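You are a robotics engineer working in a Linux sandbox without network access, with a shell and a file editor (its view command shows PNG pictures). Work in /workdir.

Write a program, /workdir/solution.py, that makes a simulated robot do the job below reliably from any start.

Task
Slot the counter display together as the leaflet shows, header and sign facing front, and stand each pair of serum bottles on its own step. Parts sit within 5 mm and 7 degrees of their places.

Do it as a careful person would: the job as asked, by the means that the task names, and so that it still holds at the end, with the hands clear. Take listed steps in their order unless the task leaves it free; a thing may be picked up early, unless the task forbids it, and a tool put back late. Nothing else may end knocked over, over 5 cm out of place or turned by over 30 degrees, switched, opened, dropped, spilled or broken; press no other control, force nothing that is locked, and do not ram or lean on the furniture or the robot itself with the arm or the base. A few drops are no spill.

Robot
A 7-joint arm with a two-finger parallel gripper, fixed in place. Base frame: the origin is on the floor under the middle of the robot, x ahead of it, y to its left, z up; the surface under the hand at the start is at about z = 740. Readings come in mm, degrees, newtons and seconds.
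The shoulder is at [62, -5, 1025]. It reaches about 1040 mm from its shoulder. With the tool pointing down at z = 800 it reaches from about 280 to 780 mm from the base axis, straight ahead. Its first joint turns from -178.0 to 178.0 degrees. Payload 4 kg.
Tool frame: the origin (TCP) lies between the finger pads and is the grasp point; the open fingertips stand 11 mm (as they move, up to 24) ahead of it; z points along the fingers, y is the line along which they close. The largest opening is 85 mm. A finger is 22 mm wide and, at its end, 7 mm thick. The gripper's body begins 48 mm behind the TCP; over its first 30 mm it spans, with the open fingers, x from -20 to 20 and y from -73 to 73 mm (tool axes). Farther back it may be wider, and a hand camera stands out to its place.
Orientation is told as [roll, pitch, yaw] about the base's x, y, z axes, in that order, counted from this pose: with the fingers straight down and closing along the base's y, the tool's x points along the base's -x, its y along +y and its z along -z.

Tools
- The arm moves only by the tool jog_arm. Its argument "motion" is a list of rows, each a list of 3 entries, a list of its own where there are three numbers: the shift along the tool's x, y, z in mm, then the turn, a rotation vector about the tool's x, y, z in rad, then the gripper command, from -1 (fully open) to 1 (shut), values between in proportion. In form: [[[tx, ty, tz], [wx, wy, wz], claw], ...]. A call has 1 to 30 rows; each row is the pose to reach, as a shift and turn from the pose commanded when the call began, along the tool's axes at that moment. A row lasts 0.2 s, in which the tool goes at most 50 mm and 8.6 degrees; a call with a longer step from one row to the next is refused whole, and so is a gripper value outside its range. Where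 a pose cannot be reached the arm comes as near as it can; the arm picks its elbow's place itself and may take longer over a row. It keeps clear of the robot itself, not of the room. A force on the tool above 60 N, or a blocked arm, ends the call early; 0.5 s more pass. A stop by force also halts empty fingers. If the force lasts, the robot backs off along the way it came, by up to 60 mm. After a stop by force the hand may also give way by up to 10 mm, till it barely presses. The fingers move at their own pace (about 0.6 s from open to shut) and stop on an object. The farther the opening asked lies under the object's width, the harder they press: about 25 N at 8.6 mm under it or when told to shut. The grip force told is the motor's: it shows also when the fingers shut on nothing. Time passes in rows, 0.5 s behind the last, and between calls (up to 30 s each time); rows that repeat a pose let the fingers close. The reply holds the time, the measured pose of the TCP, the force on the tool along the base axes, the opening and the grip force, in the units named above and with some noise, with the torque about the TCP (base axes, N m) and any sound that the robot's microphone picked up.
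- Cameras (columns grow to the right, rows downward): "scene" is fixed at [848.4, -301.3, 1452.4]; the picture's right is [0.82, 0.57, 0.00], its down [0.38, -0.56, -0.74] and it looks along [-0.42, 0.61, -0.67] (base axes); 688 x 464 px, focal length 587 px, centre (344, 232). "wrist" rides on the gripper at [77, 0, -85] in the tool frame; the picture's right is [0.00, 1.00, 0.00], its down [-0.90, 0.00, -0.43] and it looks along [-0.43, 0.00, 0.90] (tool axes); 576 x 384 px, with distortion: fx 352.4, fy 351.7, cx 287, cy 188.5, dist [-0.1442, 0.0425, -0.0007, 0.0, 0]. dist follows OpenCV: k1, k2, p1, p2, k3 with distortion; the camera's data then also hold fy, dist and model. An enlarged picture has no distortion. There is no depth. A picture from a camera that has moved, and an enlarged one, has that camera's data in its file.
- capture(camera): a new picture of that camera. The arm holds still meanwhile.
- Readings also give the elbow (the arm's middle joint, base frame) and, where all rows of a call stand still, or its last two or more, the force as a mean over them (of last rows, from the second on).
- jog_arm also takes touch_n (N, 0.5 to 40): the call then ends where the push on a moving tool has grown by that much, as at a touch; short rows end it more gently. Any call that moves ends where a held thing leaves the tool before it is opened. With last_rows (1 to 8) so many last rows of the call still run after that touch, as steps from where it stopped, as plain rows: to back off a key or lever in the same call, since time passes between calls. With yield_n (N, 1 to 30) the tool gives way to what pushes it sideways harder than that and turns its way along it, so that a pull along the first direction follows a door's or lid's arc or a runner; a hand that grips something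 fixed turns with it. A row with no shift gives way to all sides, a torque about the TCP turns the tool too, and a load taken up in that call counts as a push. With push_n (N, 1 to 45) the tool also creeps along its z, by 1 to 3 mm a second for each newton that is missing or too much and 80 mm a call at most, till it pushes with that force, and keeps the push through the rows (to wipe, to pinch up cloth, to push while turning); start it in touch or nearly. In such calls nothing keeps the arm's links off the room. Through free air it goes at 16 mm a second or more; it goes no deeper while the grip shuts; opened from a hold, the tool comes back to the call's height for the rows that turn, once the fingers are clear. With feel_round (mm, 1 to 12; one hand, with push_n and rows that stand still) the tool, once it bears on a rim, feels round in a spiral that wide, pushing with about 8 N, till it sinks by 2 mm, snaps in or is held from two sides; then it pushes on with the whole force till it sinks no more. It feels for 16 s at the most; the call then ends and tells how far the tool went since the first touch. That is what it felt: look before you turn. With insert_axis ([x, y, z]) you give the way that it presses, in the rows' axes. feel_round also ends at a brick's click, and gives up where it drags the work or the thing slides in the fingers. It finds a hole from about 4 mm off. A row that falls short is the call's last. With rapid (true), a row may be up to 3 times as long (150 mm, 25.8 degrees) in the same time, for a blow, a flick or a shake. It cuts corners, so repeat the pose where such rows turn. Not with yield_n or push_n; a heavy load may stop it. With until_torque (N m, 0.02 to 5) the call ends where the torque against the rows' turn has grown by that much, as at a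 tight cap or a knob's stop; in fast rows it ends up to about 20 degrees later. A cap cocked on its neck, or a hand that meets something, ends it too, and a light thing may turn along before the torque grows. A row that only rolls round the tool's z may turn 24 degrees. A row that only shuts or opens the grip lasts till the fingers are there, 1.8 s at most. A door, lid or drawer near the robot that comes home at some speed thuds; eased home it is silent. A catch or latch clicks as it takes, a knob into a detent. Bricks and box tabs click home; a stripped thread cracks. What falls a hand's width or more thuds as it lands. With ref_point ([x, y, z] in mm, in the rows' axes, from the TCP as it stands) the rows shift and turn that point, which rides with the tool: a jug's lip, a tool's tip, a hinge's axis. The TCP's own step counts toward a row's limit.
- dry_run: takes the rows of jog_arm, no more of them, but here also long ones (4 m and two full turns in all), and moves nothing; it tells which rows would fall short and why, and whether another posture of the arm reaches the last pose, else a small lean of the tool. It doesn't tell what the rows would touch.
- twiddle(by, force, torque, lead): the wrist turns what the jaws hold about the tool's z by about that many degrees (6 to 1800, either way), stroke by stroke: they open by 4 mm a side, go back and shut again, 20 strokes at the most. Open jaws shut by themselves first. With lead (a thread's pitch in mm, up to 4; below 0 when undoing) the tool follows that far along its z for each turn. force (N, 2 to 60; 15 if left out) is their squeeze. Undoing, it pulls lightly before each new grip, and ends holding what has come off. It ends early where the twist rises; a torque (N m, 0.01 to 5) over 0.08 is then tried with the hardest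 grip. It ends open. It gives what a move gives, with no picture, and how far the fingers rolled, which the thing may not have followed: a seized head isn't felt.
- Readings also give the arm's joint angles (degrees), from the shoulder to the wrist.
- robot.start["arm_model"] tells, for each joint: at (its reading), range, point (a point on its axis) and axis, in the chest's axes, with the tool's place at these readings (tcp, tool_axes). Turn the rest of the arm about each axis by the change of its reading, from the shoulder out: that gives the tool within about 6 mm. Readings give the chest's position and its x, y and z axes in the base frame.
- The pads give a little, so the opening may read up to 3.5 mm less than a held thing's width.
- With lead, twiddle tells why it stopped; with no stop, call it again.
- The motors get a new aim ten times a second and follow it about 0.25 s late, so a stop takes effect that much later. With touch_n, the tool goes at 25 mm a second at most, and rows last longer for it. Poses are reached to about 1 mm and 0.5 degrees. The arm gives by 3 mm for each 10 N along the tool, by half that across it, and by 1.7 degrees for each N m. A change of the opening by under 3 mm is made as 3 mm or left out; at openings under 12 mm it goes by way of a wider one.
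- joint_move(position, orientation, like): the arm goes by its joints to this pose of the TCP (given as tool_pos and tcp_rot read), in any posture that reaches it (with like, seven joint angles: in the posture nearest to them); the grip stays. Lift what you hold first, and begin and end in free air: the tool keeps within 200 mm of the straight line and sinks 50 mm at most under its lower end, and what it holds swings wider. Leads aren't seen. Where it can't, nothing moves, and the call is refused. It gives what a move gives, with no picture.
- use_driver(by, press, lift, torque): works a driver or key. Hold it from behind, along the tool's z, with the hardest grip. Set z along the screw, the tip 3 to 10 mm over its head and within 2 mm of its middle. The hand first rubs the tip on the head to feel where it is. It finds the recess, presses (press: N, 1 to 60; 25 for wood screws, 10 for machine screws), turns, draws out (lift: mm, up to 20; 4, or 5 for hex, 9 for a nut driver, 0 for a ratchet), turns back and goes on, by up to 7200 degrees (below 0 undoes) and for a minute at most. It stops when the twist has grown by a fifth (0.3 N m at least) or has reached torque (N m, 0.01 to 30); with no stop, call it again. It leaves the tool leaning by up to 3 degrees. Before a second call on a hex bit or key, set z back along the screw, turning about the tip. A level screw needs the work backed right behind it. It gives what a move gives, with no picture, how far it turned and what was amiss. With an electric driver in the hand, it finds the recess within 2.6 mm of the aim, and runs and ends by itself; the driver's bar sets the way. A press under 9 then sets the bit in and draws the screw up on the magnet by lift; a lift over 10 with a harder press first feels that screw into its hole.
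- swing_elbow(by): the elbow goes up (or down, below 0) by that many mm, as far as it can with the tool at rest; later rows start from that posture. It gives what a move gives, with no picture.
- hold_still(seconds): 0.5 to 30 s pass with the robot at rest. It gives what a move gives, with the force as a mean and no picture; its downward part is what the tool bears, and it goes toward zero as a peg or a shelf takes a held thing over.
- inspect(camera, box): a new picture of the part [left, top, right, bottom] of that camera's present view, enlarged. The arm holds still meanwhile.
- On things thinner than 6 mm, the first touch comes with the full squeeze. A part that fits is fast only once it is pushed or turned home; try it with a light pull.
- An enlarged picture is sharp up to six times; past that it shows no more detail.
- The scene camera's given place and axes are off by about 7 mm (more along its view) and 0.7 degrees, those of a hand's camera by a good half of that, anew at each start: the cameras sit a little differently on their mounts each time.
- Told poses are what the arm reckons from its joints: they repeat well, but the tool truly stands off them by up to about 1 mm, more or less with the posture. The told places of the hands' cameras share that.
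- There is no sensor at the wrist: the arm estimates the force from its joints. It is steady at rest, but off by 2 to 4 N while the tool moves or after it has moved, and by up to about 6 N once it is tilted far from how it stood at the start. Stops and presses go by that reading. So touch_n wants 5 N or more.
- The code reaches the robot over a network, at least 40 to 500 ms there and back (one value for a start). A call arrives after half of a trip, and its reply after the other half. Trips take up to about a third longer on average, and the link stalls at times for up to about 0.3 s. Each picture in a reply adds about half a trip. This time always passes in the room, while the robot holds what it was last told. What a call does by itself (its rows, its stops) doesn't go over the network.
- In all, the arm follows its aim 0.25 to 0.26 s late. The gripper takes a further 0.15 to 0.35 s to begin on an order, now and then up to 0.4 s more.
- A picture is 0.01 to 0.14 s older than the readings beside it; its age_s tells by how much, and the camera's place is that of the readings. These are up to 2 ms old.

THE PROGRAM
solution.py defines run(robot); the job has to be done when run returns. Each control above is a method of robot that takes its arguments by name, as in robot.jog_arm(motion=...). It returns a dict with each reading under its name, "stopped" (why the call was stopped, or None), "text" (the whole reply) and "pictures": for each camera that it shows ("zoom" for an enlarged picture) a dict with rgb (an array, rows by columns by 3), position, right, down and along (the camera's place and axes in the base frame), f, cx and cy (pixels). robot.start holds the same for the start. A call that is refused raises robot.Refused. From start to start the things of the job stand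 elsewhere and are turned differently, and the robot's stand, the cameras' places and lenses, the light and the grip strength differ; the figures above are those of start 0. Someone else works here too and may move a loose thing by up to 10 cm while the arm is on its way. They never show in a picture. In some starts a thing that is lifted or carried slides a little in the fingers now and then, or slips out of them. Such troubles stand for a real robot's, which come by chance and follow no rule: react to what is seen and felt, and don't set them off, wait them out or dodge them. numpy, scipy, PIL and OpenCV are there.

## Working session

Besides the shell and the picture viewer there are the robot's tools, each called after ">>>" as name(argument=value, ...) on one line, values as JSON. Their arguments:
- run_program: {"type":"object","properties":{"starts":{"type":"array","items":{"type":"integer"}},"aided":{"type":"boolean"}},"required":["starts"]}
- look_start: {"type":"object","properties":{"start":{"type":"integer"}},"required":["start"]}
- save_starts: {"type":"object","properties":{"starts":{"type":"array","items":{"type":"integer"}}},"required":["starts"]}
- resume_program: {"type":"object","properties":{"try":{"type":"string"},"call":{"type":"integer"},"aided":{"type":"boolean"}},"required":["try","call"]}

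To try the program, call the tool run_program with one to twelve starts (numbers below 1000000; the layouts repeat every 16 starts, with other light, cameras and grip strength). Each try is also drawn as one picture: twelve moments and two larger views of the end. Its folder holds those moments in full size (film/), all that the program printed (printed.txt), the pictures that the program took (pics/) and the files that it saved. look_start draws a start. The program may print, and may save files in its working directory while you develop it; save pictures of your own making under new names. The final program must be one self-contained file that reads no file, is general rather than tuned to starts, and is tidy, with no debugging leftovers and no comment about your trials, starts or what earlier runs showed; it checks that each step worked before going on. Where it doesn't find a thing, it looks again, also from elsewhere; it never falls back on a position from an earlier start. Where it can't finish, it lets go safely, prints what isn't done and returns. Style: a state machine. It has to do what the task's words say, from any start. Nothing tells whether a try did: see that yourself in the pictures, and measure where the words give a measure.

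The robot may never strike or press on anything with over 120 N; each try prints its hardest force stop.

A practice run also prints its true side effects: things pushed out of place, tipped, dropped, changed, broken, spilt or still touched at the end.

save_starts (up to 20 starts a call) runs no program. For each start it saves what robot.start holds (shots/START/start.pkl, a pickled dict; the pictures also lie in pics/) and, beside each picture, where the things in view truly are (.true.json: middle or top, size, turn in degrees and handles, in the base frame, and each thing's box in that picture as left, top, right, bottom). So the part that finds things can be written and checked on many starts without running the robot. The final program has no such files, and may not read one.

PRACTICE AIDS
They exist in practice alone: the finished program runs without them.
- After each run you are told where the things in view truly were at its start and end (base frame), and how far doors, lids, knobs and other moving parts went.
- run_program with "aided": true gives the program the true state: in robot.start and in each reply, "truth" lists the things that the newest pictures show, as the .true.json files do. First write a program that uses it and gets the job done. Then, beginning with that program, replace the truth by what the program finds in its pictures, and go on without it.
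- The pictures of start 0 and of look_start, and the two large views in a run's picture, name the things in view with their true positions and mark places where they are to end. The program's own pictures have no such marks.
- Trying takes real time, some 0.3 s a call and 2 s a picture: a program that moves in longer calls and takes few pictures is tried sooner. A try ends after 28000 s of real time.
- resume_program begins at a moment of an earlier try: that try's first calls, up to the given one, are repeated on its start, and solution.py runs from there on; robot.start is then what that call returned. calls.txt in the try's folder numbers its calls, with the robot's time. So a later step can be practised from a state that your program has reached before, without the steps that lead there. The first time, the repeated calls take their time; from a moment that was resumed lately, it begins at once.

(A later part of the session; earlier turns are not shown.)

```bash
cd /workdir; cat src/e_plan.py
```

```text
from d_bench import *


# ------------------------------------------------------------------ grasps and routes

MARGIN = 25.0       # the room that the hand and its load keep on their way
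STAND_OFF = 50.0    # how far back the hand stops to look before it grasps
HOVER = 22.0        # how far over its place a part is held for the last look
SKIM = 5.0          # from how high the fingertips feel their way down beside a flat part
STAGING = 2.0       # the cost of setting a part down and taking it anew


@dataclass(eq=False)
class Grasp:
    pose: np.ndarray        # the tool in the part's frame
    width: float            # what it holds
    opening: float          # how wide the fingers come in
    release: float          # how wide they let go
    cost: float
    skims: bool = False     # whether the fingertips have to reach down to what the part lies on


@lru_cache(maxsize=None)
def hand_points(opening):
    return hand_solids(opening).surface(9)


def pinches(point, closing, way, tilts, openings, cost=0.0, beyond=0.0, skims=False):
    """Grasps whose pads end at or beyond a point, tilted about the line along which they close."""
    attitude = np.eye(4)
    attitude[:3, :3] = np.array([np.cross(closing, way), closing, way]).T
    back = shift(0, 0, beyond - tip_reach(openings[0]))
    return [Grasp(shift(point) @ attitude @ turn(Y, tilt) @ flip @ back, *openings, cost, skims)
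            for tilt in tilts for flip in (UPRIGHT, HALF_TURN)]


def edge_pinches(shape, point, closing, openings, cost):
    """Grasps across the edges of a plate, from either face and at any slant."""
    grasps = []
    for way in (shape.normal, -shape.normal):
        for tilt in range(-60, 61, 15):
            corner = 11 * abs(np.sin(np.radians(tilt)))
            for past, skims in ((-1.0, True), (5.0, False)):
                tips = point + way * (shape.thickness / 2 + past - corner)
                grasps += pinches(tips, closing, way, [tilt], openings, cost + skims, skims=skims)
    return grasps


@lru_cache(maxsize=None)
def usual_grasps(shape):
    """Grasps from above for a part that stands upright."""
    tilts = range(-45, 46, 5)
    if shape is SIDE:
        return pinches((0, 36, 4), X, -Z, range(-20, 21, 4), (6, 30, 17))
    if shape is STEP:
        return [grasp for x in (0, 25, 50) for grasp in
                pinches((x, 0, -6.5), Y, -Z, tilts[1::2], (44, 62, 55), 0.02 * x)]
    if shape is HEADER:
        return [grasp for x in range(-60, 61, 15) for grasp in
                pinches((x, 0, header_top(x) - 50), Y, -Z, tilts, (6, 34, 44), 0.01 * abs(x))]
    if shape is SIGN:
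        return [grasp for z in (4, 8, 11) for grasp in
                pinches((0, 0, z), Y, -Z, range(-20, 21, 10), (4, 16, 15), 0.3 * (z - 4))]
    return pinches((0, 0, 3), Y, -Z, (0, 5, 10, 20), (26, 44, 37))


@lru_cache(maxsize=None)
def all_grasps(shape):
    """The usual grasps, and those for a part that has fallen."""
    all_round, grasps = range(0, 360, 15), []
    if shape is SIDE:
        for y, z in ((30, 0), (70, 20), (65, -50), (0, -50), (-65, -50)):
            grasps += pinches((0, y, z), X, -Z, all_round, (6, 24, 17), 1.5, 8)
        grasps += edge_pinches(SIDE, np.array([0, 79.5, 56]), Y, (25, 39, 37), 2)
        grasps += edge_pinches(SIDE, np.array([0, 53, 25]), Y, (78, 85, 85), 3)
        grasps += edge_pinches(SIDE, np.array([0, -62, -48.5]), Z, (55, 69, 67), 3)
    elif shape is STEP:
        for x in (0, 45, 78):
            grasps += pinches((x, 0, 0), Y, -Z, all_round, (44, 60, 55), 1 + 0.01 * x, 5)
        for x, y in product((0, 45), (-19, 19)):
            grasps += pinches((x, y, 0), Z, -Y, all_round, (30, 46, 42), 2, 14)
    elif shape is HEADER:
        for x, z in product((-75, 0, 75), (-25, 15)):
            grasps += pinches((x, 0, z), Y, -Z, all_round, (6, 24, 20), 1.5, 8)
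    elif shape is SIGN:
        for x, z in product((-22, 0, 22), (-7, 7)):
            grasps += pinches((x, 0, z), Y, -Z, all_round, (4, 16, 15), 2, 4)
        for z in (-9, 9):
            grasps += edge_pinches(SIGN, Z * z, X, (80, 85, 85), 3)
        for x in (-22, 22):
            grasps += edge_pinches(SIGN, X * x, Z, (42, 56, 54), 2)
    else:
        for z in (-2, -14):
            grasps += pinches((0, 0, z), Y, -Z, range(30, 136, 10), (26, 42, 37), 1 - z / 14, 4)
    hands = {grasp.opening: hand_solids(grasp.opening) for grasp in grasps}
    return usual_grasps(shape) + [grasp for grasp in grasps
                                  if hands[grasp.opening].at(grasp.pose).clearance(shape.points) > 1.5]


# The planner's rounds: the grasps, how often the part may be taken anew, and the cost that ends the search.
SEARCH_ORDER = [(usual_grasps, 0, 9), (usual_grasps, 1, 14), (all_grasps, 0, 10), (all_grasps, 1, 19),
                (all_grasps, 4, np.inf)]


@dataclass
class Plan:
    part: Body
    grasp: Grasp
    source: Spot        # where the part rests, as the twin pose that the grasp refers to
    target: Spot        # where it is to go, likewise
    cost: float


class Planner:
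    """Chooses grasps and collision-free ways within the arm's reach."""

    def __init__(self, arm):
        self.arm = arm
        self.mishaps = []       # poses that the tool failed to reach or to grasp at

    def held_over(self, spot, grasp, height):
        """The tool's pose with the part lifted out of a spot, leaning as the reach demands; and the lean."""
        T = shift(Z * height) @ spot.pose @ grasp.pose
        across = unit(T[:3, 1] * [1, 1, 0])
        facing = across @ self.arm.outward(place(T))
        pivot = place(spot.pose) + Z * spot.mouth - across * np.sign(facing) * (grasp.width / 2 - 3)
        return self.arm.lean(T, pivot, np.cross(Z, across) if abs(facing) > 0.6 else None)

    def before(self, T):
        """The pose from which the hand goes straight in to T."""
        return self.arm.lean(T @ shift(0, 0, -STAND_OFF), apply(T, (0, 0, 10)))[0]

    def room(self, T, grasp, opening, obstacles):
        """The room round the hand and the wrist at a grasp and on the way to it."""
        points, wrist = hand_points(opening), self.arm.wrist(T)
        room = obstacles.clearance(apply(T, points))
        if grasp.skims and room > -1:
            room = obstacles.clearance(apply(shift(Z * SKIM) @ T, points))
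        if room > 0:
            forearm = wrist - self.arm.forearm(wrist) * np.array([[0], [90], [180]])
            room = min(room, obstacles.clearance(apply(self.before(T), points)),
                       obstacles.distances(forearm).min() - 75)
        return room

    def access(self, spot, grasp, opening, obstacles):
        """The cheapest way to hold a part in a spot with this grasp: (cost, twin spot)."""
        options = []
        for twin in spot.shape.twins:
            T = spot.pose @ twin @ grasp.pose
            if T[2, 2] < 0.1 and (abs(T[2, 1]) < 0.3 or not spot.shape.round):
                way, tilt = replace(spot, pose=spot.pose @ twin), angle(T[:3, 2], -Z)
                top, lean = self.held_over(way, grasp, spot.depth)
                cramped = norm((self.arm.wrist(top) - self.arm.shoulder)[:2]) < 0.39 * self.arm.span
                if lean <= spot.lean and self.arm.at_ease(top) and not cramped:
                    failures = sum(norm(place(T) - place(pose)) < 80 and norm(offset(T, pose)[3:]) < 18
                                   for pose in self.mishaps)
                    options.append((4 * lean / spot.lean + 0.1 * lean + 0.015 * tilt + 0.0005 * tilt ** 2
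                                    + abs(self.arm.roll(T)) / 100 + 1.5 * failures ** 2, way))
        best = np.inf, None
        for cost, way in sorted(options, key=lambda option: option[0]):
            if cost < best[0]:
                room = self.room(self.held_over(way, grasp, 0)[0], grasp, opening, obstacles)
                cost += 0.1 * max(9 - room, 0) ** 2
                if room > 0.5 and cost < best[0]:
                    best = cost, way
        return best

    def plan(self, bench, part, seat, held=None, direct=True):
        """The next move of a part toward a seat, if need be to a spot where it can be taken anew.

        With direct off, the part is only to be set down out of the way. Returns None if that can't be done.
        """
        obstacles, goal = bench.obstacles([part]), bench.goal(seat)
        source = None if held else bench.spot_of(part)

        @lru_cache(maxsize=None)
        def access(spot, grasp):
            return self.access(spot, grasp, grasp.release if spot is goal else grasp.opening, obstacles)

        @lru_cache(maxsize=None)
        def stages_for(family):
            return [stage for stage in bench.stages(part, self.arm.shoulder, family is all_grasps)
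                    if direct or held or norm(place(stage.pose) - place(part.pose)) > 100]

        def onward_costs(stages, grasps, regrasps):
            """What it costs to bring the part to the seat by way of each stage; legs to stages count half."""
            grasps = [grasp for grasp in grasps if regrasps > 1 or access(goal, grasp)[1]]
            holds = np.array([[access(stage, grasp)[0] + grasp.cost / 2 for grasp in grasps] for stage in stages])
            seating = np.array([access(goal, grasp)[0] + grasp.cost / 2 for grasp in grasps])
            stops = STAGING + np.array([stage.risk for stage in stages])
            costs = stops + (holds + seating).min(1, initial=np.inf)
            for _ in range(regrasps - 1):
                holding = (holds / 2 + costs[:, None]).min(0)
                costs = np.minimum(costs, stops + (holds / 2 + holding).min(1))
            return costs if direct else np.minimum(costs, 60 + stops)

        best = Plan(part, held, source, goal, np.inf)
        for family, regrasps, enough in SEARCH_ORDER:
            grasps = family(part.shape)
            picks = {held: (0, None)} if held else {grasp: access(source, grasp) for grasp in grasps}
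            picks = {grasp: pick for grasp, pick in picks.items() if pick[0] < np.inf}
            stages = stages_for(family) if picks and regrasps else []
            targets = [(goal, 1, 0)] if direct else []
            if stages:
                targets += zip(stages, [0.5] * len(stages), onward_costs(stages, grasps, regrasps))
            targets.sort(key=lambda target: target[2])
            for (target, share, onward), (grasp, (pick, start)) in product(targets, picks.items()):
                if (grasp.cost + pick) * share + onward < best.cost:
                    put, end = access(target, grasp)
                    cost = (grasp.cost + pick + put) * share + onward
                    if cost < best.cost:
                        best = Plan(part, grasp, start, end, cost)
            if best.cost < enough:
                return best
        return None

    def route(self, goal, points, obstacles):
        """Poses to a goal that keep the points (in the tool frame) clear, and the room at each."""
        start = self.arm.pose
        ends = [obstacles.clearance(apply(T, points)) for T in (start, goal)]
        extremes = points[::len(points) // 60]
        high = max(place(start)[2], place(goal)[2])
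        best = np.inf, None, None
        for midway, rise, inward in product((0.5, 0, 1), (0, 20, 40, 65, 90, 120, 160, 200, 260), (0, 70, 140)):
            cost = rise + inward + 100 * (midway != 0.5)
            if cost < best[0]:
                corners = [np.r_[place(T)[:2], high + rise] for T in (start, goal)]
                middle = np.mean(corners, 0)
                corners.insert(1, middle - self.arm.outward(middle) * inward)
                poses = self.arm.sweep(start, goal, corners, midway)
                rooms = np.array([obstacles.clearance(apply(T, points)) for T in poses])
                swung = np.array([[norm((apply(T, extremes) - apply(end, extremes))[:, :2], axis=1).min()
                                   for T in poses] for end in (start, goal)])
                wanted = np.minimum(MARGIN, (np.array(ends)[:, None] - 1 + 0.4 * swung).min(0))
                cost += 25 * max((wanted - rooms).max(), 0) + 250 * any(not self.arm.at_ease(T) for T in poses[2:])
                if cost < best[0]:
                    best = cost, poses, rooms
        return best[1:]
```

```bash
cd /workdir; cat src/f_job.py
```

```text
from e_plan import *


# ------------------------------------------------------------------ the job

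BY_FACES = (3, 0.8, 8, 0.5, 8, 0.5)     # how a part may sit off in the fingers, along the tool's axes
BY_EDGES = (4, 1.2, 4, 3, 8, 3)
TOUCH = 9.0                             # N
# Where the camera looks (in the plinth's frame) and how the hand is turned: yaw, lean, side tilt.
LOOKOUTS = [((-20, -40), 0, 15, 5), ((-250, -30), 0, 25, 10), ((-190, -20), -90, 35, 0),
            ((0, -40), -90, 10, 0), ((180, -40), -90, 25, 0), ((200, -40), -180, 15, -10),
            ((-40, -40), -180, 20, 0)]
# Where to try a part, round the measured place, when it doesn't go in.
PROBES = [(0, 0), (0, 0), (1.2, 1.2), (-1.2, -1.2), (1.2, -1.2), (-1.2, 1.2), (2.4, 2.4), (-2.4, -2.4)]
MOST_PICKS, MOST_SEARCHES = 10, 16


class State(Enum):
    SURVEY = auto()     # find the plinth and every part
    CHOOSE = auto()     # take the next empty seat, and a part and a grasp for it
    APPROACH = auto()   # go to the part and look whether it is still there
    GRASP = auto()
    LIFT = auto()
    CARRY = auto()
    AIM = auto()        # measure the part in the hand and its place
    INSERT = auto()
    RELEASE = auto()
    VERIFY = auto()
    RECOVER = auto()    # a move was stopped
    SEARCH = auto()     # something isn't where it was thought to be
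    REVIEW = auto()     # look the finished display over
    STOP = auto()


class Interrupted(Exception):
    """A move was stopped before its end."""


class Stuck(Exception):
    """The job can't go on."""


class Job:
    def __init__(self, robot):
        self.robot = robot
        self.arm = Arm(robot)
        self.eyes = Eyes(self.arm)
        self.planner = Planner(self.arm)
        self.bench = self.seat = self.plan = None
        self.held = None            # the Grasp of the part in the hand, as last measured
        self.done = {}              # the part in each filled seat
        self.probes = []
        self.clues = []             # the pictures that showed a part not to be at its place
        self.in_doubt = False       # whether the display may not be as it is thought to be
        self.counts = Counter()
        self.state = State.SURVEY

    def run(self):
        try:
            while self.state is not State.STOP:
                try:
                    self.state = getattr(self, self.state.name.lower())()
                except (Interrupted, self.robot.Refused):
                    self.count("stopped moves", 12)
                    self.state = State.RECOVER
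        except Stuck as reason:
            print("Stopped:", reason)
        self.finish()

    def count(self, what, most):
        self.counts[what] += 1
        if self.counts[what] > most:
            raise Stuck("too many " + what)

    # -------------------------------------------------------------- moving and looking

    def move(self, poses, speed=1.0, **options):
        if not self.arm.follow(poses, speed, **options):
            miss = offset(self.arm.pose, poses[-1])
            if self.held and not self.holding():
                raise Interrupted
            if norm(miss[:3]) > 4 or norm(miss[3:]) > 2:
                self.planner.mishaps.append(poses[-1])
                raise Interrupted

    def holding(self):
        return abs(self.arm.width - self.held.width) < max(2.5, 0.15 * self.held.width)

    def travel(self, goal):
        points = hand_points(round(self.arm.width))
        if self.held:
            points = np.r_[points, apply(inv(self.held.pose), self.plan.part.shape.points)]
        if self.bench:
            obstacles = self.bench.obstacles()
        else:
            obstacles = Solids.box((-1500, 1500), (-1500, 1500), (0, BOARD_LEVEL + 170))
        poses, rooms = self.planner.route(goal, points, obstacles)
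        self.move(poses, np.clip(rooms / 35, 0.3, 0.8 if self.held else 1))

    def viewpoint(self, frame, lookout, distance=420):
        (x, y), yaw, lean, tilt = lookout
        attitude = frame @ turn(X, lean) @ turn(Y, tilt) @ turn(Z, yaw) @ DOWN
        return self.arm.lean(self.eyes.facing(apply(frame, (x, y, 20)), attitude, distance), slack=10)[0]

    def look_from(self, frame, lookout):
        self.travel(self.viewpoint(frame, lookout))
        return self.eyes.look("wrist")

    def facing_robot(self, point):
        """A frame on the board at this point whose y leads away from the robot."""
        return shift(*point[:2], BOARD_LEVEL) @ turn(Z, heading(self.arm.outward(point)) - 90)

    def board_zooms(self):
        return [self.eyes.zoom(apply(self.bench.frame, Solids.box(xs, (-200, 120), (0, 100)).surface(400)))
                for xs in ((-400, 60), (-110, 400))]

    def close_views(self, part):
        """A picture from the wrist, and an enlarged one of the part and what it stands on."""
        points = part.points
        if self.bench.solids([part]).clearance(points) < 50 and part.shape is not STEP:
            points = np.r_[points, place(part.pose) + np.eye(3) * 70, place(part.pose) - np.eye(3) * 70]
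        return [self.eyes.look("wrist"), self.eyes.zoom(points)]

    def confirm(self, part, freedom):
        """Measures a resting part from close by; forgets its place if it isn't there."""
        views = self.close_views(part)
        if convincing(part.shape, self.bench.follow_up(views, [Play([part], freedom)])[part]):
            return True
        self.bench.parts.remove(part)
        self.clues = views
        return False

    def find_in_hand(self, part, views, freedom):
        """The pose of the held part, which may have slid or swung between the fingers."""
        tool, others = self.arm.pose, self.bench.solids()
        pads = Z * (tip_reach(self.held.width) - 12)

        def slipped(across, slides, swings):
            return np.array([tool @ shift(x, 0, z) @ turned_about(pads, Y, swing) @ inv(self.held.pose)
                             for x, z, swing in product(across, slides, swings)])

        def fitted(poses):
            return [fit_one(part.shape, pose, views, freedom, others, (5, *NEAR), tool) for pose in poses]

        fits = fitted(slipped([0], (0, 6, 12), (0, 6, -6, 13, -13)))
        if max(fits, key=lambda fit: fit.merit).support < part.shape.proof + 0.1:
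            poses = slipped(range(-70, 71, 5), range(-30, 61, 5), range(-90, 91, 6))
            poses = poses[part.shape.solids.distances(inv(poses)[:, :3] @ tool @ np.r_[pads, 1]).min(0) < 12]
            fits += fitted(poses[np.argsort(-colour_scores(part.shape, poses, views, 3))[:100:5]])
        return max(fits, key=lambda fit: fit.merit).pose

    # -------------------------------------------------------------- the states

    def survey(self):
        self.arm.grip(85)
        scene = self.eyes.first["scene"].pose
        middle = place(scene) + scene[:3, 2] * (BOARD_LEVEL - place(scene)[2]) / scene[2, 2]
        for swing in (0, 25, -25, 50, -50):
            frame = self.facing_robot(apply(turned_about(self.arm.shoulder, Z, swing), middle))
            overhead = self.viewpoint(frame, ((0, 0), -45, 20, 0), 480)
            rise = np.clip(place(overhead)[2] - place(self.arm.pose)[2], 0, 150)
            self.arm.follow([self.arm.lean(shift(Z * rise) @ self.arm.pose)[0]])
            self.arm.unwind(overhead)
            first = self.eyes.look("wrist")
            first.camera.balance(first.brightest(), BRIGHTEST_RGB)
            rough = find_plinth(first)
            if rough is None:
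                rough = find_plinth(self.eyes.look("scene"))
            if rough is None:
                continue
            frame = shift(*place(rough)[:2], BOARD_LEVEL) @ turn(Z, heading(rough[:3, 0]))
            if frame[:3, 1] @ self.arm.outward(place(frame)) < 0:
                frame = frame @ HALF_TURN
            self.bench = take_stock([first] + [self.look_from(frame, lookout) for lookout in LOOKOUTS], rough)
            if self.bench:
                correct_scene_camera(self.bench, self.board_zooms())
                return State.CHOOSE
        raise Stuck("the plinth wasn't found")

    def tick_off(self):
        """Notes which seats are filled. A side has to stand straight before it takes the steps."""
        for seat in reversed(SEATS):
            if any(seat in other.on for other in self.done):
                limits = LOOSELY
            elif seat.shape is SIDE:
                limits = 4, 3
            else:
                limits = (5, 7) if seat in self.done else (4, 5.5)
            self.done.pop(seat, None)
            if self.bench.occupant(seat, *limits):
                self.done[seat] = self.bench.occupant(seat, *limits)

    def choose(self):
        bench = self.bench
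        self.tick_off()
        empty = [seat for seat in SEATS if seat not in self.done]
        if not empty:
            return State.REVIEW
        loose = [part for part in bench.parts if part not in self.done.values()]
        strays = [part for part in loose if bench.over_plinth(part)]
        strays.sort(key=lambda part: -place(part.pose)[2])
        due = [part for part in loose if part.shape is empty[0].shape and part not in strays]
        due.sort(key=lambda part: (bench.at_home(part), norm(place(part.pose) - self.arm.shoulder)))
        wanted = Solids.join(part.solids for part in strays + due)
        beside = [part for part in loose if part not in strays + due and wanted.clearance(part.points) < 45]
        beside.sort(key=lambda part: wanted.clearance(part.points))
        for part in strays + due + beside:
            seats = [seat for seat in empty if seat.shape is part.shape]
            own = [seat for seat in seats if bench.occupant(seat, *LOOSELY) is part
                   and all(bench.occupant(below, *LOOSELY) for below in seat.on)]
            self.seat = (own + seats)[0]
            self.plan = self.planner.plan(bench, part, self.seat, direct=self.seat in (empty[0], *own))
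            if self.plan:
                return State.APPROACH
        self.count(f"looks for a way to take the {empty[0].name}", 3)
        return State.SEARCH

    def approach(self):
        plan, part = self.plan, self.plan.part
        self.count(f"tries at the {self.seat.name}", 2 * MOST_PICKS)
        self.arm.raise_elbow()
        self.arm.grip(plan.grasp.opening)
        self.travel(self.planner.before(self.planner.held_over(plan.source, plan.grasp, 0)[0]))
        before = part.pose
        tilt = 1.5 if part.shape in RACKS else 0.3
        if not self.confirm(part, (5, 5, 0.7, tilt, tilt, 4) if self.bench.at_home(part) else (5, 5, 2, 2, 2, 4)):
            return State.SEARCH
        if norm(place(part.pose) - place(before)) > 8 or norm(offset(before, part.pose)[3:]) > 8:
            return State.CHOOSE
        plan.source.pose = part.pose @ inv(before) @ plan.source.pose
        return State.GRASP

    def grasp(self):
        plan, arm = self.plan, self.arm
        self.count(f"grasps of the {self.seat.name}", MOST_PICKS)
        T = self.planner.held_over(plan.source, plan.grasp, 0)[0]
        near = arm.lean(shift(Z * SKIM) @ T if plan.grasp.skims else T @ shift(0, 0, -4))[0]
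        self.move([self.planner.before(T), between(self.planner.before(T), near, 0.2)], 0.4)
        if arm.follow([near], 0.3, touch_n=2 * TOUCH) or norm(place(arm.pose) - place(near)) < 4:
            arm.settle(near)
            if plan.grasp.skims:
                self.skim(T)
            else:
                arm.follow([T], 0.3)
            arm.grip(0)
            self.held = replace(plan.grasp, cost=0)
            if self.holding():
                return State.LIFT
            self.held = None
            arm.grip(plan.grasp.opening)
        self.planner.mishaps.append(T)
        self.move([self.planner.before(arm.pose)], 0.5)
        return State.SEARCH

    def skim(self, T):
        """Feels for the top beside a flat part and sets the fingertips so that they close just over it."""
        arm, grasp = self.arm, self.plan.grasp
        advance = (tip_reach(grasp.width) - tip_reach(grasp.opening)) * -T[2, 2]
        arm.follow([shift(0, 0, -advance - 7) @ T], 0.05, touch_n=TOUCH)
        height = place(arm.pose)[2] + advance + 0.6 - place(T)[2]
        arm.follow([shift(0, 0, height + 3) @ T], 0.2)
        arm.settle(shift(0, 0, height) @ T)

    def column(self, spot, start, end):
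        """Poses that take the held part from one height over a spot to another."""
        heights = np.linspace(start, end, int(abs(end - start) / 4) + 2)[1:]
        return [self.planner.held_over(spot, self.held, height)[0] for height in heights]

    def lift(self):
        spot, turns = self.plan.source, self.bench.unhooking(self.plan.part)
        self.bench.parts.remove(self.plan.part)
        self.probes = list(PROBES)
        if turns:
            self.move([self.arm.lean(T @ self.arm.pose)[0] for T in turns], 0.15)
            spot = replace(spot, pose=turns[-1] @ spot.pose, depth=25)
        self.move(self.column(spot, 0, spot.depth + 4), 0.15)
        return State.CARRY

    def carry(self):
        target = self.plan.target
        self.travel(self.planner.held_over(target, self.held, target.depth + HOVER)[0])
        return State.AIM

    def aim(self):
        bench, part, target, tool = self.bench, self.plan.part, self.plan.target, self.arm.pose
        if not self.holding():
            raise Interrupted
        part.pose = tool @ inv(self.held.pose)
        views = self.close_views(part)
        freedom = BY_EDGES if part.shape in RACKS and self.held.width > part.shape.thickness else BY_FACES
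        part.pose = self.find_in_hand(part, views, freedom)
        base = target.base or bench.plinth
        on_base = inv(base.pose) @ target.pose
        plays = [Play([part], freedom, tool)] + [Play([base], (4, 4, 1, 0.05, 0.05, 1))] * (base in bench.racks)
        display = bench.follow_up(views, plays)[bench.plinth]
        self.held = replace(self.held, pose=inv(part.pose) @ tool)
        if target.base is bench.plinth and display.seen > 300 and not convincing(PLINTH, display):
            self.count("looks for the plinth", 5)
            if not bench.relocate([self.look_from(bench.frame, LOOKOUTS[3]), *self.board_zooms()]):
                self.in_doubt = True
                return self.replan()
        if target.name:
            target.pose = nearest_twin(part.shape, bench.goal(self.seat).pose, target.pose)
        elif target.base:
            target.pose = base.pose @ on_base
        hover, _ = self.planner.held_over(target, self.held, target.depth + HOVER)
        if self.planner.access(target, self.held, self.held.release, bench.obstacles())[1] is None:
            return self.replan()
        if norm(offset(self.arm.pose, hover)[3:]) > 4 or norm((place(hover) - place(self.arm.pose))[:2]) > 8:
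            self.count(f"corrections of the {self.seat.name}", 2 * MOST_PICKS)
            return State.CARRY
        return State.INSERT

    def replan(self, direct=False):
        """Finds a spot to set the held part down at, so that it can be taken anew; with direct, or its seat."""
        self.count("changes of plan", 16)
        plan = self.planner.plan(self.bench, self.plan.part, self.seat, self.held, direct)
        if not plan:
            raise Stuck(f"no way to put the {self.plan.part.shape.name} down")
        self.plan, self.probes = plan, list(PROBES)
        return State.CARRY

    def insert(self):
        arm, target = self.arm, self.plan.target
        spot = replace(target, pose=shift(self.bench.frame[:3, :2] @ self.probes.pop(0)) @ target.pose)
        entry = self.column(spot, spot.depth + HOVER, spot.depth + 3)
        self.move(entry, 0.3)
        arm.settle(entry[-1])
        seated, lean = self.planner.held_over(spot, self.held, 0)
        bottom, wedged = place(seated)[2], spot.wedges_at(lean)
        left = spot.depth + 3
        for _ in range(4):
            through = arm.follow(self.column(spot, left, -2.5), 0.12, touch_n=TOUCH)
            left, before = place(arm.pose)[2] - bottom, left
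            if not self.holding():
                raise Interrupted
            if left < 2.4 + 1.2 * wedged:
                return State.RELEASE
            if through or before - left < 1:
                break
        self.move(self.column(spot, left, spot.depth + HOVER), 0.25)
        if self.probes:
            return State.AIM
        self.bench.refusals.add((target.base, target.shape))
        self.in_doubt = True
        return self.replan()

    def straighten(self):
        """Pushes leaning sides upright with the part that has just been set on them."""
        bench, target = self.bench, self.plan.target
        across = bench.plinth.pose[:3, 0]
        back = across * (across @ (place(bench.seat_pose(self.seat)) - place(target.pose)))
        if norm(back) > 2.5:
            self.arm.follow([shift(back) @ self.arm.pose], 0.05, touch_n=TOUCH)
            target.pose = shift(back) @ target.pose
            for seat in SEATS:
                part = bench.occupant(seat, *LOOSELY)
                if part:
                    part.pose = nearest_twin(part.shape, bench.seat_pose(seat), part.pose)

    def release(self):
        arm, part = self.arm, self.plan.part
        if self.plan.target.on and not part.shape.round:
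            self.straighten()
        held, self.held = self.held, None
        part.pose = self.plan.target.pose
        self.bench.parts.append(part)
        arm.grip(held.release)
        self.move([self.planner.before(arm.pose)], 0.4)
        return State.VERIFY

    def verify(self):
        there = self.confirm(self.plan.part, (3, 3, 3, 4, 4, 2))
        return State.CHOOSE if there and not self.in_doubt else State.SEARCH

    def recover(self):
        arm = self.arm
        arm.follow([arm.pose], rest=2)
        strained = arm.strained
        if self.held and not self.holding():
            self.held = None
            self.bench.traces = [spot for spot in (self.plan.source, self.plan.target) if spot]
        arm.follow([arm.lean(shift(0, 0, 30) @ arm.pose)[0]], 0.3, touch_n=2 * TOUCH)
        arm.raise_elbow()
        if self.bench is None:
            return State.SURVEY
        if strained:
            aloft = self.viewpoint(self.bench.frame, LOOKOUTS[3], 500)
            arm.follow([arm.lean(shift(Z * (place(aloft) - place(arm.pose))) @ arm.pose)[0]], 0.5)
            arm.unwind(aloft)
        return self.replan(direct=bool(self.plan.target.name)) if self.held else State.SEARCH

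    def search(self):
        self.count("searches", MOST_SEARCHES)
        bench = self.bench
        focus = apply(inv(bench.frame), place(self.arm.pose))[:2]
        views, self.clues, self.in_doubt = self.clues, [], False
        for count, lookout in enumerate(sorted(LOOKOUTS, key=lambda lookout: norm(lookout[0] - focus)), 1):
            self.travel(self.viewpoint(bench.frame, lookout))
            if count == 1:
                self.arm.grip(85)
            views.append(self.eyes.look("wrist"))
            if count == 3 and bench.recount(views + self.board_zooms(), 0.35):
                return State.CHOOSE
        bench.recount(views + self.board_zooms())
        return State.CHOOSE

    def review(self):
        self.arm.grip(30)
        views = [self.look_from(self.bench.frame, LOOKOUTS[k]) for k in (0, 6)]
        self.bench.recount(views + [self.eyes.zoom(np.concatenate([body.points for body in self.bench.mounted()]))])
        if all(self.bench.occupant(seat, 5, 7) for seat in SEATS):
            return State.STOP
        self.count("reviews", 3)
        return State.CHOOSE

    def finish(self):
        """Sets down what the hand still holds, takes the hand clear and tells what isn't done."""
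        arm = self.arm
        try:
            if self.held and self.holding():
                arm.follow([arm.lean(shift(0, 0, -300) @ arm.pose)[0]], 0.3, touch_n=TOUCH)
                arm.grip(self.held.release)
                arm.follow([self.planner.before(arm.pose)], 0.4)
            self.held = None
            if self.bench and place(arm.pose)[2] < self.bench.level + 260:
                self.look_from(self.bench.frame, LOOKOUTS[3])
        except (Interrupted, self.robot.Refused):
            print("The hand couldn't be taken clear.")
        undone = [seat.name for seat in SEATS if not (self.bench and self.bench.occupant(seat, 5, 7))]
        print("Not done: " + ", ".join(undone) if undone else "The display stands complete.")


def run(robot):
    Job(robot).run()
```

```bash
cd /workdir; cat src/b_vision.py
```

```text
from a_geometry import *


# ------------------------------------------------------------------ pictures

# Per colour: middle and spread of log(R/G) and of log(B/G), and the least log brightness.
PALETTE = np.array([(0.14, 0.08, -0.25, 0.10, 3.8),     # kraft
                    (0.11, 0.11, -0.15, 0.13, 3.3),     # cut edge
                    (-0.62, 0.27, 0.01, 0.14, 3.0),     # teal
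                    (0.00, 0.07, -0.01, 0.08, 4.1),     # white
                    (0.95, 0.35, -0.12, 0.30, 3.2),     # red
                    (0.40, 0.15, 0.11, 0.09, 3.5),      # pink
                    (0.21, 0.12, 0.44, 0.20, 3.3),      # purple
                    (0.16, 0.14, -0.88, 0.36, 3.3)],    # yellow
                   np.float32)


def tint(rgb):
    logs = np.log(rgb + np.float32(8))
    return logs[..., 0] - logs[..., 1], logs[..., 2] - logs[..., 1], logs.mean(-1)


def likeness(tints, colour):
    """How well pixels match a colour of the palette, from 0 to 1."""
    red, blue, light = tints
    red0, red_spread, blue0, blue_spread, darkest = np.moveaxis(PALETTE[colour], -1, 0)
    apart = ((red - red0) / red_spread) ** 2 + ((blue - blue0) / blue_spread) ** 2
    return np.clip((light - darkest) * 4 + 0.5, 0, 1) / (1 + (apart / 1.6) ** 3)


PLINTH_RGB, BRIGHTEST_RGB = (147, 127, 97), (165, 165, 160)


class Camera:
    """What has been learnt about one camera: the error of its mount and its colour cast."""

    def __init__(self, on_hand=False):
        self.on_hand = on_hand
        self.correction = np.eye(4)
        self.gains = np.ones(3, np.float32)

    def balance(self, rgb, standard):
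        """Sets the gains so that pixels like these come out in the standard colour."""
        self.gains = (np.array(standard) / np.maximum(np.median(rgb, axis=0), 1)).astype(np.float32)


class View:
    """One picture with its camera, and the hand as it stood when the picture was taken."""

    def __init__(self, picture, camera, hand):
        self.camera, self.hand = camera, hand
        self.told = shift(picture["position"])
        left, _, right = np.linalg.svd(np.array([picture[k] for k in ("right", "down", "along")]).T)
        self.told[:3, :3] = left @ right
        self.f, self.fy = picture["f"], picture.get("fy", picture["f"])
        self.cx, self.cy = picture["cx"] - 0.5, picture["cy"] - 0.5
        self.dist = [float(k) for k in picture.get("dist", ())]
        self.image = cv2.GaussianBlur(np.asarray(picture["rgb"], np.float32), (0, 0), 0.7)
        self.height, self.width = self.image.shape[:2]
        self.mapped = None, None

    @property
    def pose(self):
        return self.told @ self.camera.correction

    @property
    def eye(self):
        return place(self.pose)

    def pixels(self, ahead):
        """Pixel places of points given in the camera's frame; far outside if not in view."""
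        depth = np.maximum(ahead[..., 2], 1)
        x, y = ahead[..., 0] / depth, ahead[..., 1] / depth
        if self.dist:
            k1, k2, p1, p2, k3 = self.dist
            r2 = np.minimum(x * x + y * y, 2)
            scale = 1 + r2 * (k1 + r2 * (k2 + r2 * k3))
            x, y = (x * scale + 2 * p1 * x * y + p2 * (r2 + 2 * x * x),
                    y * scale + 2 * p2 * x * y + p1 * (r2 + 2 * y * y))
        u = np.where(ahead[..., 2] > 5, self.cx + self.f * x, -1e3)
        return np.clip(np.stack([u, self.cy + self.fy * y], -1), -1e4, 1e4)

    def project(self, points):
        return self.pixels(apply(inv(self.pose), points))

    def trace(self, ahead, along):
        """Pixel places of edge points, the way out of their faces, and pixels per mm."""
        at = self.pixels(ahead)
        way = unit(self.pixels(ahead + along * 0.5) - at)
        return at, np.stack([-way[..., 1], way[..., 0]], -1), self.f / np.maximum(ahead[..., 2], 5)

    def holds(self, at, margin=0):
        return ((at[..., 0] > margin) & (at[..., 0] < self.width - 1 - margin)
                & (at[..., 1] > margin) & (at[..., 1] < self.height - 1 - margin))

    def rgb(self, at):
        grid = np.atleast_3d(at).astype(np.float32) if at.ndim == 3 else at[None].astype(np.float32)
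        values = cv2.remap(self.image, grid, None, cv2.INTER_LINEAR, borderMode=cv2.BORDER_REPLICATE)
        return values.reshape(*at.shape[:-1], 3) * self.camera.gains

    def brightest(self):
        pixels = self.image[::4, ::4].reshape(-1, 3)
        return pixels[pixels.sum(1) >= np.percentile(pixels.sum(1), 75)]

    @property
    def maps(self):
        """Each colour's likeness over the picture."""
        if self.mapped[0] is not self.camera.gains:
            tints = tint(self.image * self.camera.gains)
            maps = [cv2.GaussianBlur(likeness(tints, c), (0, 0), 1.0) for c in range(len(PALETTE))]
            self.mapped = self.camera.gains, np.array(maps)
        return self.mapped[1]

    @cached_property
    def clear(self):
        """For each colour, where the picture tells of it: that is where the hand doesn't cover it."""
        return np.tile(self.beside(self.hand), (len(PALETTE), 1, 1))

    def without(self, bodies):
        """The same view, telling nothing of the colours of these bodies where it shows them."""
        view = copy(self)
        view.clear = self.clear.copy()
        for body in bodies:
            view.clear[[body.shape.colour, body.shape.back]] &= self.beside(body.solids)
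        return view

    def beside(self, solids):
        covered = np.zeros((self.height, self.width), np.uint8)
        for solid in zip(solids.poses, solids.halves, solids.radii):
            ahead = apply(inv(self.pose), Solids(*solid).surface(12))
            at = self.pixels(ahead[ahead[:, 2] > 25])
            if len(at) > 2:
                cv2.fillConvexPoly(covered, cv2.convexHull(at.astype(np.int32)), 1)
        return covered == 0

    def look_up(self, at, colour):
        """A colour's likeness at pixel places, and whether the picture tells of them."""
        u = np.clip(at[..., 0] + 0.5, 0, self.width - 1).astype(np.intp)
        v = np.clip(at[..., 1] + 0.5, 0, self.height - 1).astype(np.intp)
        return self.maps[colour, v, u], self.holds(at) & self.clear[colour, v, u]


# ------------------------------------------------------------------ fitting models to edges

RESTING = (20, 20, 0.5, 0.1, 0.1, 20)       # how far a pose may be off: shifts, then turns
ANY_POSE = (20, 20, 20, 20, 20, 20)
NEAR = (3, 2, 1.2, 1.2)                     # how far to look for edges, round by round
FAR = (10, 7, 5, *NEAR)


@dataclass(eq=False)
class Body:
    shape: Shape
    pose: np.ndarray

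    @property
    def solids(self):
        return self.shape.solids.at(self.pose)

    @property
    def points(self):
        return apply(self.pose, self.shape.points)


class Play:
    """How far some bodies may be off together, along and about the axes of a frame."""

    def __init__(self, bodies, freedom, frame=None):
        self.bodies, self.freedom = bodies, freedom
        self.frame = shift(place(bodies[0].pose)) if frame is None else frame


@dataclass
class Fit:
    pose: np.ndarray
    seen: float         # mm of outline that the pictures should show
    support: float      # the share of it that they do show
    least: float = 1.0  # that share among the edges of the direction that shows worst

    @property
    def merit(self):
        return self.seen * (self.support - 0.33)


def match_edges(shape, pose, view, others, reach):
    """Looks across the model's outline for the picture's edges.

    Returns the points, the change of their miss with their place, the miss in mm,
    its uncertainty, the quality of each match, the length that it stands for and its direction.
    """
    edges = shape.edges
    edges = Edges(edges.table[edges.showing(apply(inv(pose), view.eye))])
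    to_camera = inv(view.pose) @ pose
    ahead = apply(to_camera, edges.point)
    at, out, scale = view.trace(ahead, edges.along @ to_camera[:3, :3].T)
    points = apply(pose, edges.point)
    keep = view.holds(at, 5)
    if keep.any():
        sight = points[keep] + unit(view.eye - points[keep]) * 1.5
        keep[keep] = ~(view.hand.hide(view.eye, sight, 0.8) | others.hide(view.eye, sight, 0.3)
                       | shape.solids.at(pose).hide(view.eye, sight, -0.7))
    if not keep.any():
        return None
    edges = Edges(edges.table[keep])
    ahead, at, out, scale, points = ahead[keep], at[keep], out[keep], scale[keep], points[keep]

    spread = np.clip(reach * scale, 2.0, 50)
    steps = np.arange(-np.ceil(spread.max()) - 4, np.ceil(spread.max()) + 4.1, 0.5)
    line = at[:, None] + steps[:, None] * out[:, None]
    beside = np.stack([out[:, 1], -out[:, 0]], -1)[:, None]
    rgb = (view.rgb(line - beside) + view.rgb(line) + view.rgb(line + beside)) / 3
    change = norm(rgb[:, 8:-4] - rgb[:, 4:-8], axis=-1)
    light = (rgb[:, 8:-4] + rgb[:, 4:-8]).mean(-1) / 2
    # A bottle in the hand is seen at such a slant that its gloss hides its colour.
    glossy = shape.round and view.camera.on_hand and norm(view.eye - place(pose)) < 160
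    inside = 1.0 if glossy else likeness(tint(rgb[:, 1:-11]), edges.colour[:, None])
    quality = inside * np.tanh(change / (light + 25) * 4)
    quality[:, 1:-1] *= (change[:, 1:-1] >= change[:, :-2]) & (change[:, 1:-1] > change[:, 2:])
    steps = steps[6:-6]
    quality *= (np.abs(steps) <= spread[:, None]) & view.holds(line[:, 6:-6], 2)
    best = (quality * np.exp(-0.7 * (steps / spread[:, None]) ** 2))[:, 1:-1].argmax(1) + 1
    rows = np.arange(len(best))
    before, peak, after = (change[rows, best + k] for k in (-1, 0, 1))
    fine = np.clip(0.25 * (after - before) / np.maximum(2 * peak - before - after, 1e-3), -0.25, 0.25)
    miss = (steps[best] + fine) / scale

    slope = np.stack([((view.pixels(ahead + axis * 0.2) - at) * out).sum(1) for axis in np.eye(3)], 1)
    slope = slope / (0.2 * scale[:, None]) @ view.pose[:3, :3].T
    foreshortened = norm(np.cross(edges.along @ pose[:3, :3].T, unit(view.eye - points)), axis=1)
    error = np.hypot(0.2, 0.5 / scale)
    return points, slope, miss, error, quality[rows, best], edges.length * foreshortened, edges.along


def refine(bodies, views, plays, reaches, others=Solids(), cameras=None):
    """Moves models onto the pictures' edges and returns one Fit for each body.

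    reaches tells how far to look in each round. cameras maps each camera that is to be
    corrected along with the bodies to its freedom.
    """
    cameras = cameras or {}
    mounts = {camera: camera.correction for camera in cameras}
    block = {camera: len(plays) + k for k, camera in enumerate(cameras)}
    spread = np.concatenate([np.zeros(0), *(play.freedom for play in plays), *cameras.values()])
    prior = 1 / np.maximum(spread, 1e-3) ** 2
    x = np.zeros((len(spread) // 6, 6))

    def pose_of(body):
        pose = body.pose
        for play, change in zip(plays, x):
            if body in play.bodies:
                pose = play.frame @ twist(change) @ inv(play.frame) @ pose
        return pose

    def lever(frame, points, slope):
        return np.c_[slope @ frame[:3, :3], np.radians(np.cross(points - place(frame), slope)) @ frame[:3, :3]]

    for reach in reaches:
        poses = [pose_of(body) for body in bodies]
        solids = [body.shape.solids.at(pose) for body, pose in zip(bodies, poses)]
        rows, tally = [], np.zeros((len(bodies), 2, 3))
        for k, (body, pose) in enumerate(zip(bodies, poses)):
            rest = Solids.join([others, *solids[:k], *solids[k + 1:]]).near(place(pose), 260)
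            for view in views:
                found = match_edges(body.shape, pose, view, rest, reach)
                if found is None:
                    continue
                points, slope, miss, error, quality, length, along = found
                J = np.zeros((len(miss), *x.shape))
                for n, play in enumerate(plays):
                    if body in play.bodies:
                        J[:, n] = lever(play.frame, points, slope)
                if view.camera in cameras:
                    J[:, block[view.camera]] = -lever(view.pose, points, slope)
                rows.append(np.c_[J.reshape(len(miss), -1), miss, error, quality ** 2 * length / 8])
                shown = (quality > 0.25) & (np.abs(miss) < 0.5 + 2 * error)
                tally[k] += np.array([length, length * shown]) @ along ** 2
        if not rows:
            break
        rows = np.concatenate(rows)
        J, (miss, error, weight) = rows[:, :-3], rows[:, -3:].T
        step = np.zeros(x.size)
        for width in (reach, reach / 2, reach / 3, reach / 4):
            w = weight / error ** 2 / (1 + ((miss - J @ step) / np.maximum(1.3 * error, width)) ** 2) ** 2
            step = np.linalg.solve(J.T @ (J * w[:, None]) + np.diag(prior), J.T @ (w * miss) - prior * x.ravel())
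        x += step.reshape(x.shape)
        for camera, n in block.items():
            camera.correction = mounts[camera] @ twist(x[n])
    return [Fit(pose_of(body), seen.sum(), shown.sum() / max(seen.sum(), 1),
                (shown / np.maximum(seen, 1))[seen >= 0.15 * seen.sum()].min())
            for body, (seen, shown) in zip(bodies, tally)]


def fit_one(shape, pose, views, freedom, others=Solids(), reaches=NEAR, frame=None):
    body = Body(shape, pose)
    return refine([body], views, [Play([body], freedom, frame)], reaches, others)[0]


# ------------------------------------------------------------------ searching for parts

def colour_scores(shape, poses, views, depth, others=None, stride=1):
    """How well each pose puts the model's colours just inside its outline and not outside."""
    edges = Edges(shape.sparse_edges.table[::stride])
    total = np.zeros(len(poses))
    for view in views:
        shown = np.ones(len(edges.point), bool)
        if others is not None:
            shown = ~others.hide(view.eye, apply(poses[0], edges.point), -1)
        within = np.flatnonzero(view.holds(view.project(poses[:, :3, 3]), -60))
        for batch in np.array_split(within, len(within) // 2000 + 1):
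            T = (inv(view.pose) @ poses[batch]).astype(np.float32)
            R, origin = T[:, :3, :3], T[:, :3, 3]
            eyes = -np.einsum("nij,ni->nj", R, origin)
            n, k = np.nonzero(edges.showing(eyes) & shown)
            ahead = np.einsum("nij,nj->ni", R[n], edges.point[k].astype(np.float32)) + origin[n]
            along = np.einsum("nij,nj->ni", R[n], edges.along[k].astype(np.float32))
            at, out, scale = view.trace(ahead, along)
            across = out * np.maximum(scale * depth, 1.5)[:, None]
            inner, known = view.look_up(at - across, edges.colour[k])
            outer, _ = view.look_up(at + across, edges.colour[k])
            weight = known * edges.length[k]
            if not shape.round:
                weight = weight * np.clip(4 * (unit(eyes[n] - edges.point[k]) * edges.normal[k]).sum(1), 0, 1)
            total[batch] += np.bincount(n, (inner * (1.3 - outer) - 0.45) * weight, len(T))
    return total


def climb(shape, pose, views, spread, others=None, rounds=6):
    """Improves a pose's colour score by trying ever smaller random changes."""
    random = np.random.default_rng(0)
    best = pose[None]
    for k in range(rounds):
        change = random.normal(size=(160, 6)) * spread * 0.68 ** k
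        change[:len(best)] = 0
        poses = best[np.arange(len(change)) % len(best)]
        poses[:, :3, :3] = Rotation.from_rotvec(change[:, 3:], degrees=True).as_matrix() @ poses[:, :3, :3]
        poses[:, :3, 3] += change[:, :3]
        scores = colour_scores(shape, poses, views, max(shape.band * 0.8 ** k, 1.5), others)
        best = poses[np.argsort(-scores)[:6]]
    return best[0]


def colour_at(points, views, colour):
    """How plainly the pictures show a colour at each point."""
    shown, known = np.swapaxes([view.look_up(view.project(points), colour) for view in views], 0, 1)
    return (shown * known).sum(0) / (known.sum(0) + 0.5)


def spread_out(turns, middles):
    poses = np.tile(turns, (len(middles), 1, 1))
    poses[:, :3, 3] += np.repeat(middles, len(turns), 0)
    return poses


def resting_poses(shape, views, spots, rest=UPRIGHT):
    """Poses in one way of lying, at those spots of a top where the part's colour stands out."""
    heights = apply(rest, shape.points)[:, 2]
    middles = spots - Z * heights.min()
    probes = middles + Z * (heights.max() if shape in (PLINTH, STEP) else 0)
    colour = shape.back if rest[2, 1] > 0.9 else shape.colour
    near = (X, -X, Y, -Y, Z, -Z) if shape in (SIGN, HEADER) else (np.zeros(3),)
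    strength = np.max([colour_at(probes + step * 10, views, colour) for step in near], 0)
    if colour == WHITE:
        ring = [turn(Z, yaw)[:3, 0] * 30 for yaw in range(0, 360, 45)]
        strength -= np.min([colour_at(probes + step, views, colour) for step in ring], 0)
    order = np.argsort(-strength)[:2500 if colour == WHITE else 900]
    turns = np.array([turn(Z, yaw) @ rest for yaw in range(5, shape.headings(rest), 10)])
    return spread_out(turns, middles[order[strength[order] > 0.12]])


def loose_poses(shape, views, space, spacing, colour):
    """Poses in every attitude round the blobs of one of the part's colours in a grid of points."""
    size = np.ptp(shape.points, axis=0).max() / spacing
    points = space.reshape(-1, 3)
    strength = colour_at(points, views, colour).reshape(space.shape[:3]) ** 2
    blobs = gaussian_filter(strength, size / 10) - 0.8 * gaussian_filter(strength, (size / 3, size / 3, 0))
    turns = np.tile(np.eye(4), (150 if shape.round else 700, 1, 1))
    turns[:, :3, :3] = Rotation.random(len(turns), 0).as_matrix()
    turns[:, :3, 3] = -turns[:, :3, :3] @ shape.points.mean(0)
    return spread_out(turns, points[np.argsort(-blobs.ravel())[:160]])


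def search(shape, views, poses, others=Solids(), tilts=False, seeds=4, wanted=1):
    """Finds parts from rough poses; returns Fits, the likeliest first.

    It ends when the wanted number show plainly, or when that many seeds have been tried.
    """
    if len(others.poses) and len(poses):
        middles, index = np.unique(poses[:, :3, 3].round(), axis=0, return_inverse=True)
        free = np.concatenate([others.distances(some).min(0) > 0.5 for some in np.array_split(middles, 20)])
        poses = poses[free[index.ravel()]]
    if not len(poses):
        return []
    poses = poses[np.argsort(-colour_scores(shape, poses, views, shape.band, stride=5))[:5000]]
    scores = colour_scores(shape, poses, views, shape.band)
    fits = []
    while len(fits) < seeds and wanted and scores.max() > -np.inf:
        seed = poses[scores.argmax()]
        alike = np.einsum("nij,ij->n", poses[:, :3, :3], seed[:3, :3]) > 2.6
        scores[alike & (norm(poses[:, :3, 3] - place(seed), axis=1) < 25)] = -np.inf
        pose = climb(shape, seed, views, (6, 6, 6, 7, 7, 7) if tilts else (5, 5, 0, 0, 0, 6), others)
        freedom = ANY_POSE if tilts else RESTING
        fit = fit_one(shape, pose, views, freedom, others, (4, *NEAR))
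        rivals = [fit_one(shape, fit.pose @ change, views, freedom, others) for change in shape.lookalikes]
        fit = max([fit, *rivals], key=lambda fit: fit.support * (fit.seen > 50))
        solids = shape.solids.at(fit.pose)
        if fit.support > shape.proof + 0.2 and fit.least > shape.proof and others.clearance(solids.poses[:, :3, 3]) > 0:
            scores[solids.distances(poses[:, :3, 3]).min(0) < 10] = -np.inf
            others, wanted = Solids.join([others, solids]), wanted - 1
        fits.append(fit)
    return sorted(fits, key=lambda fit: -fit.merit)
```

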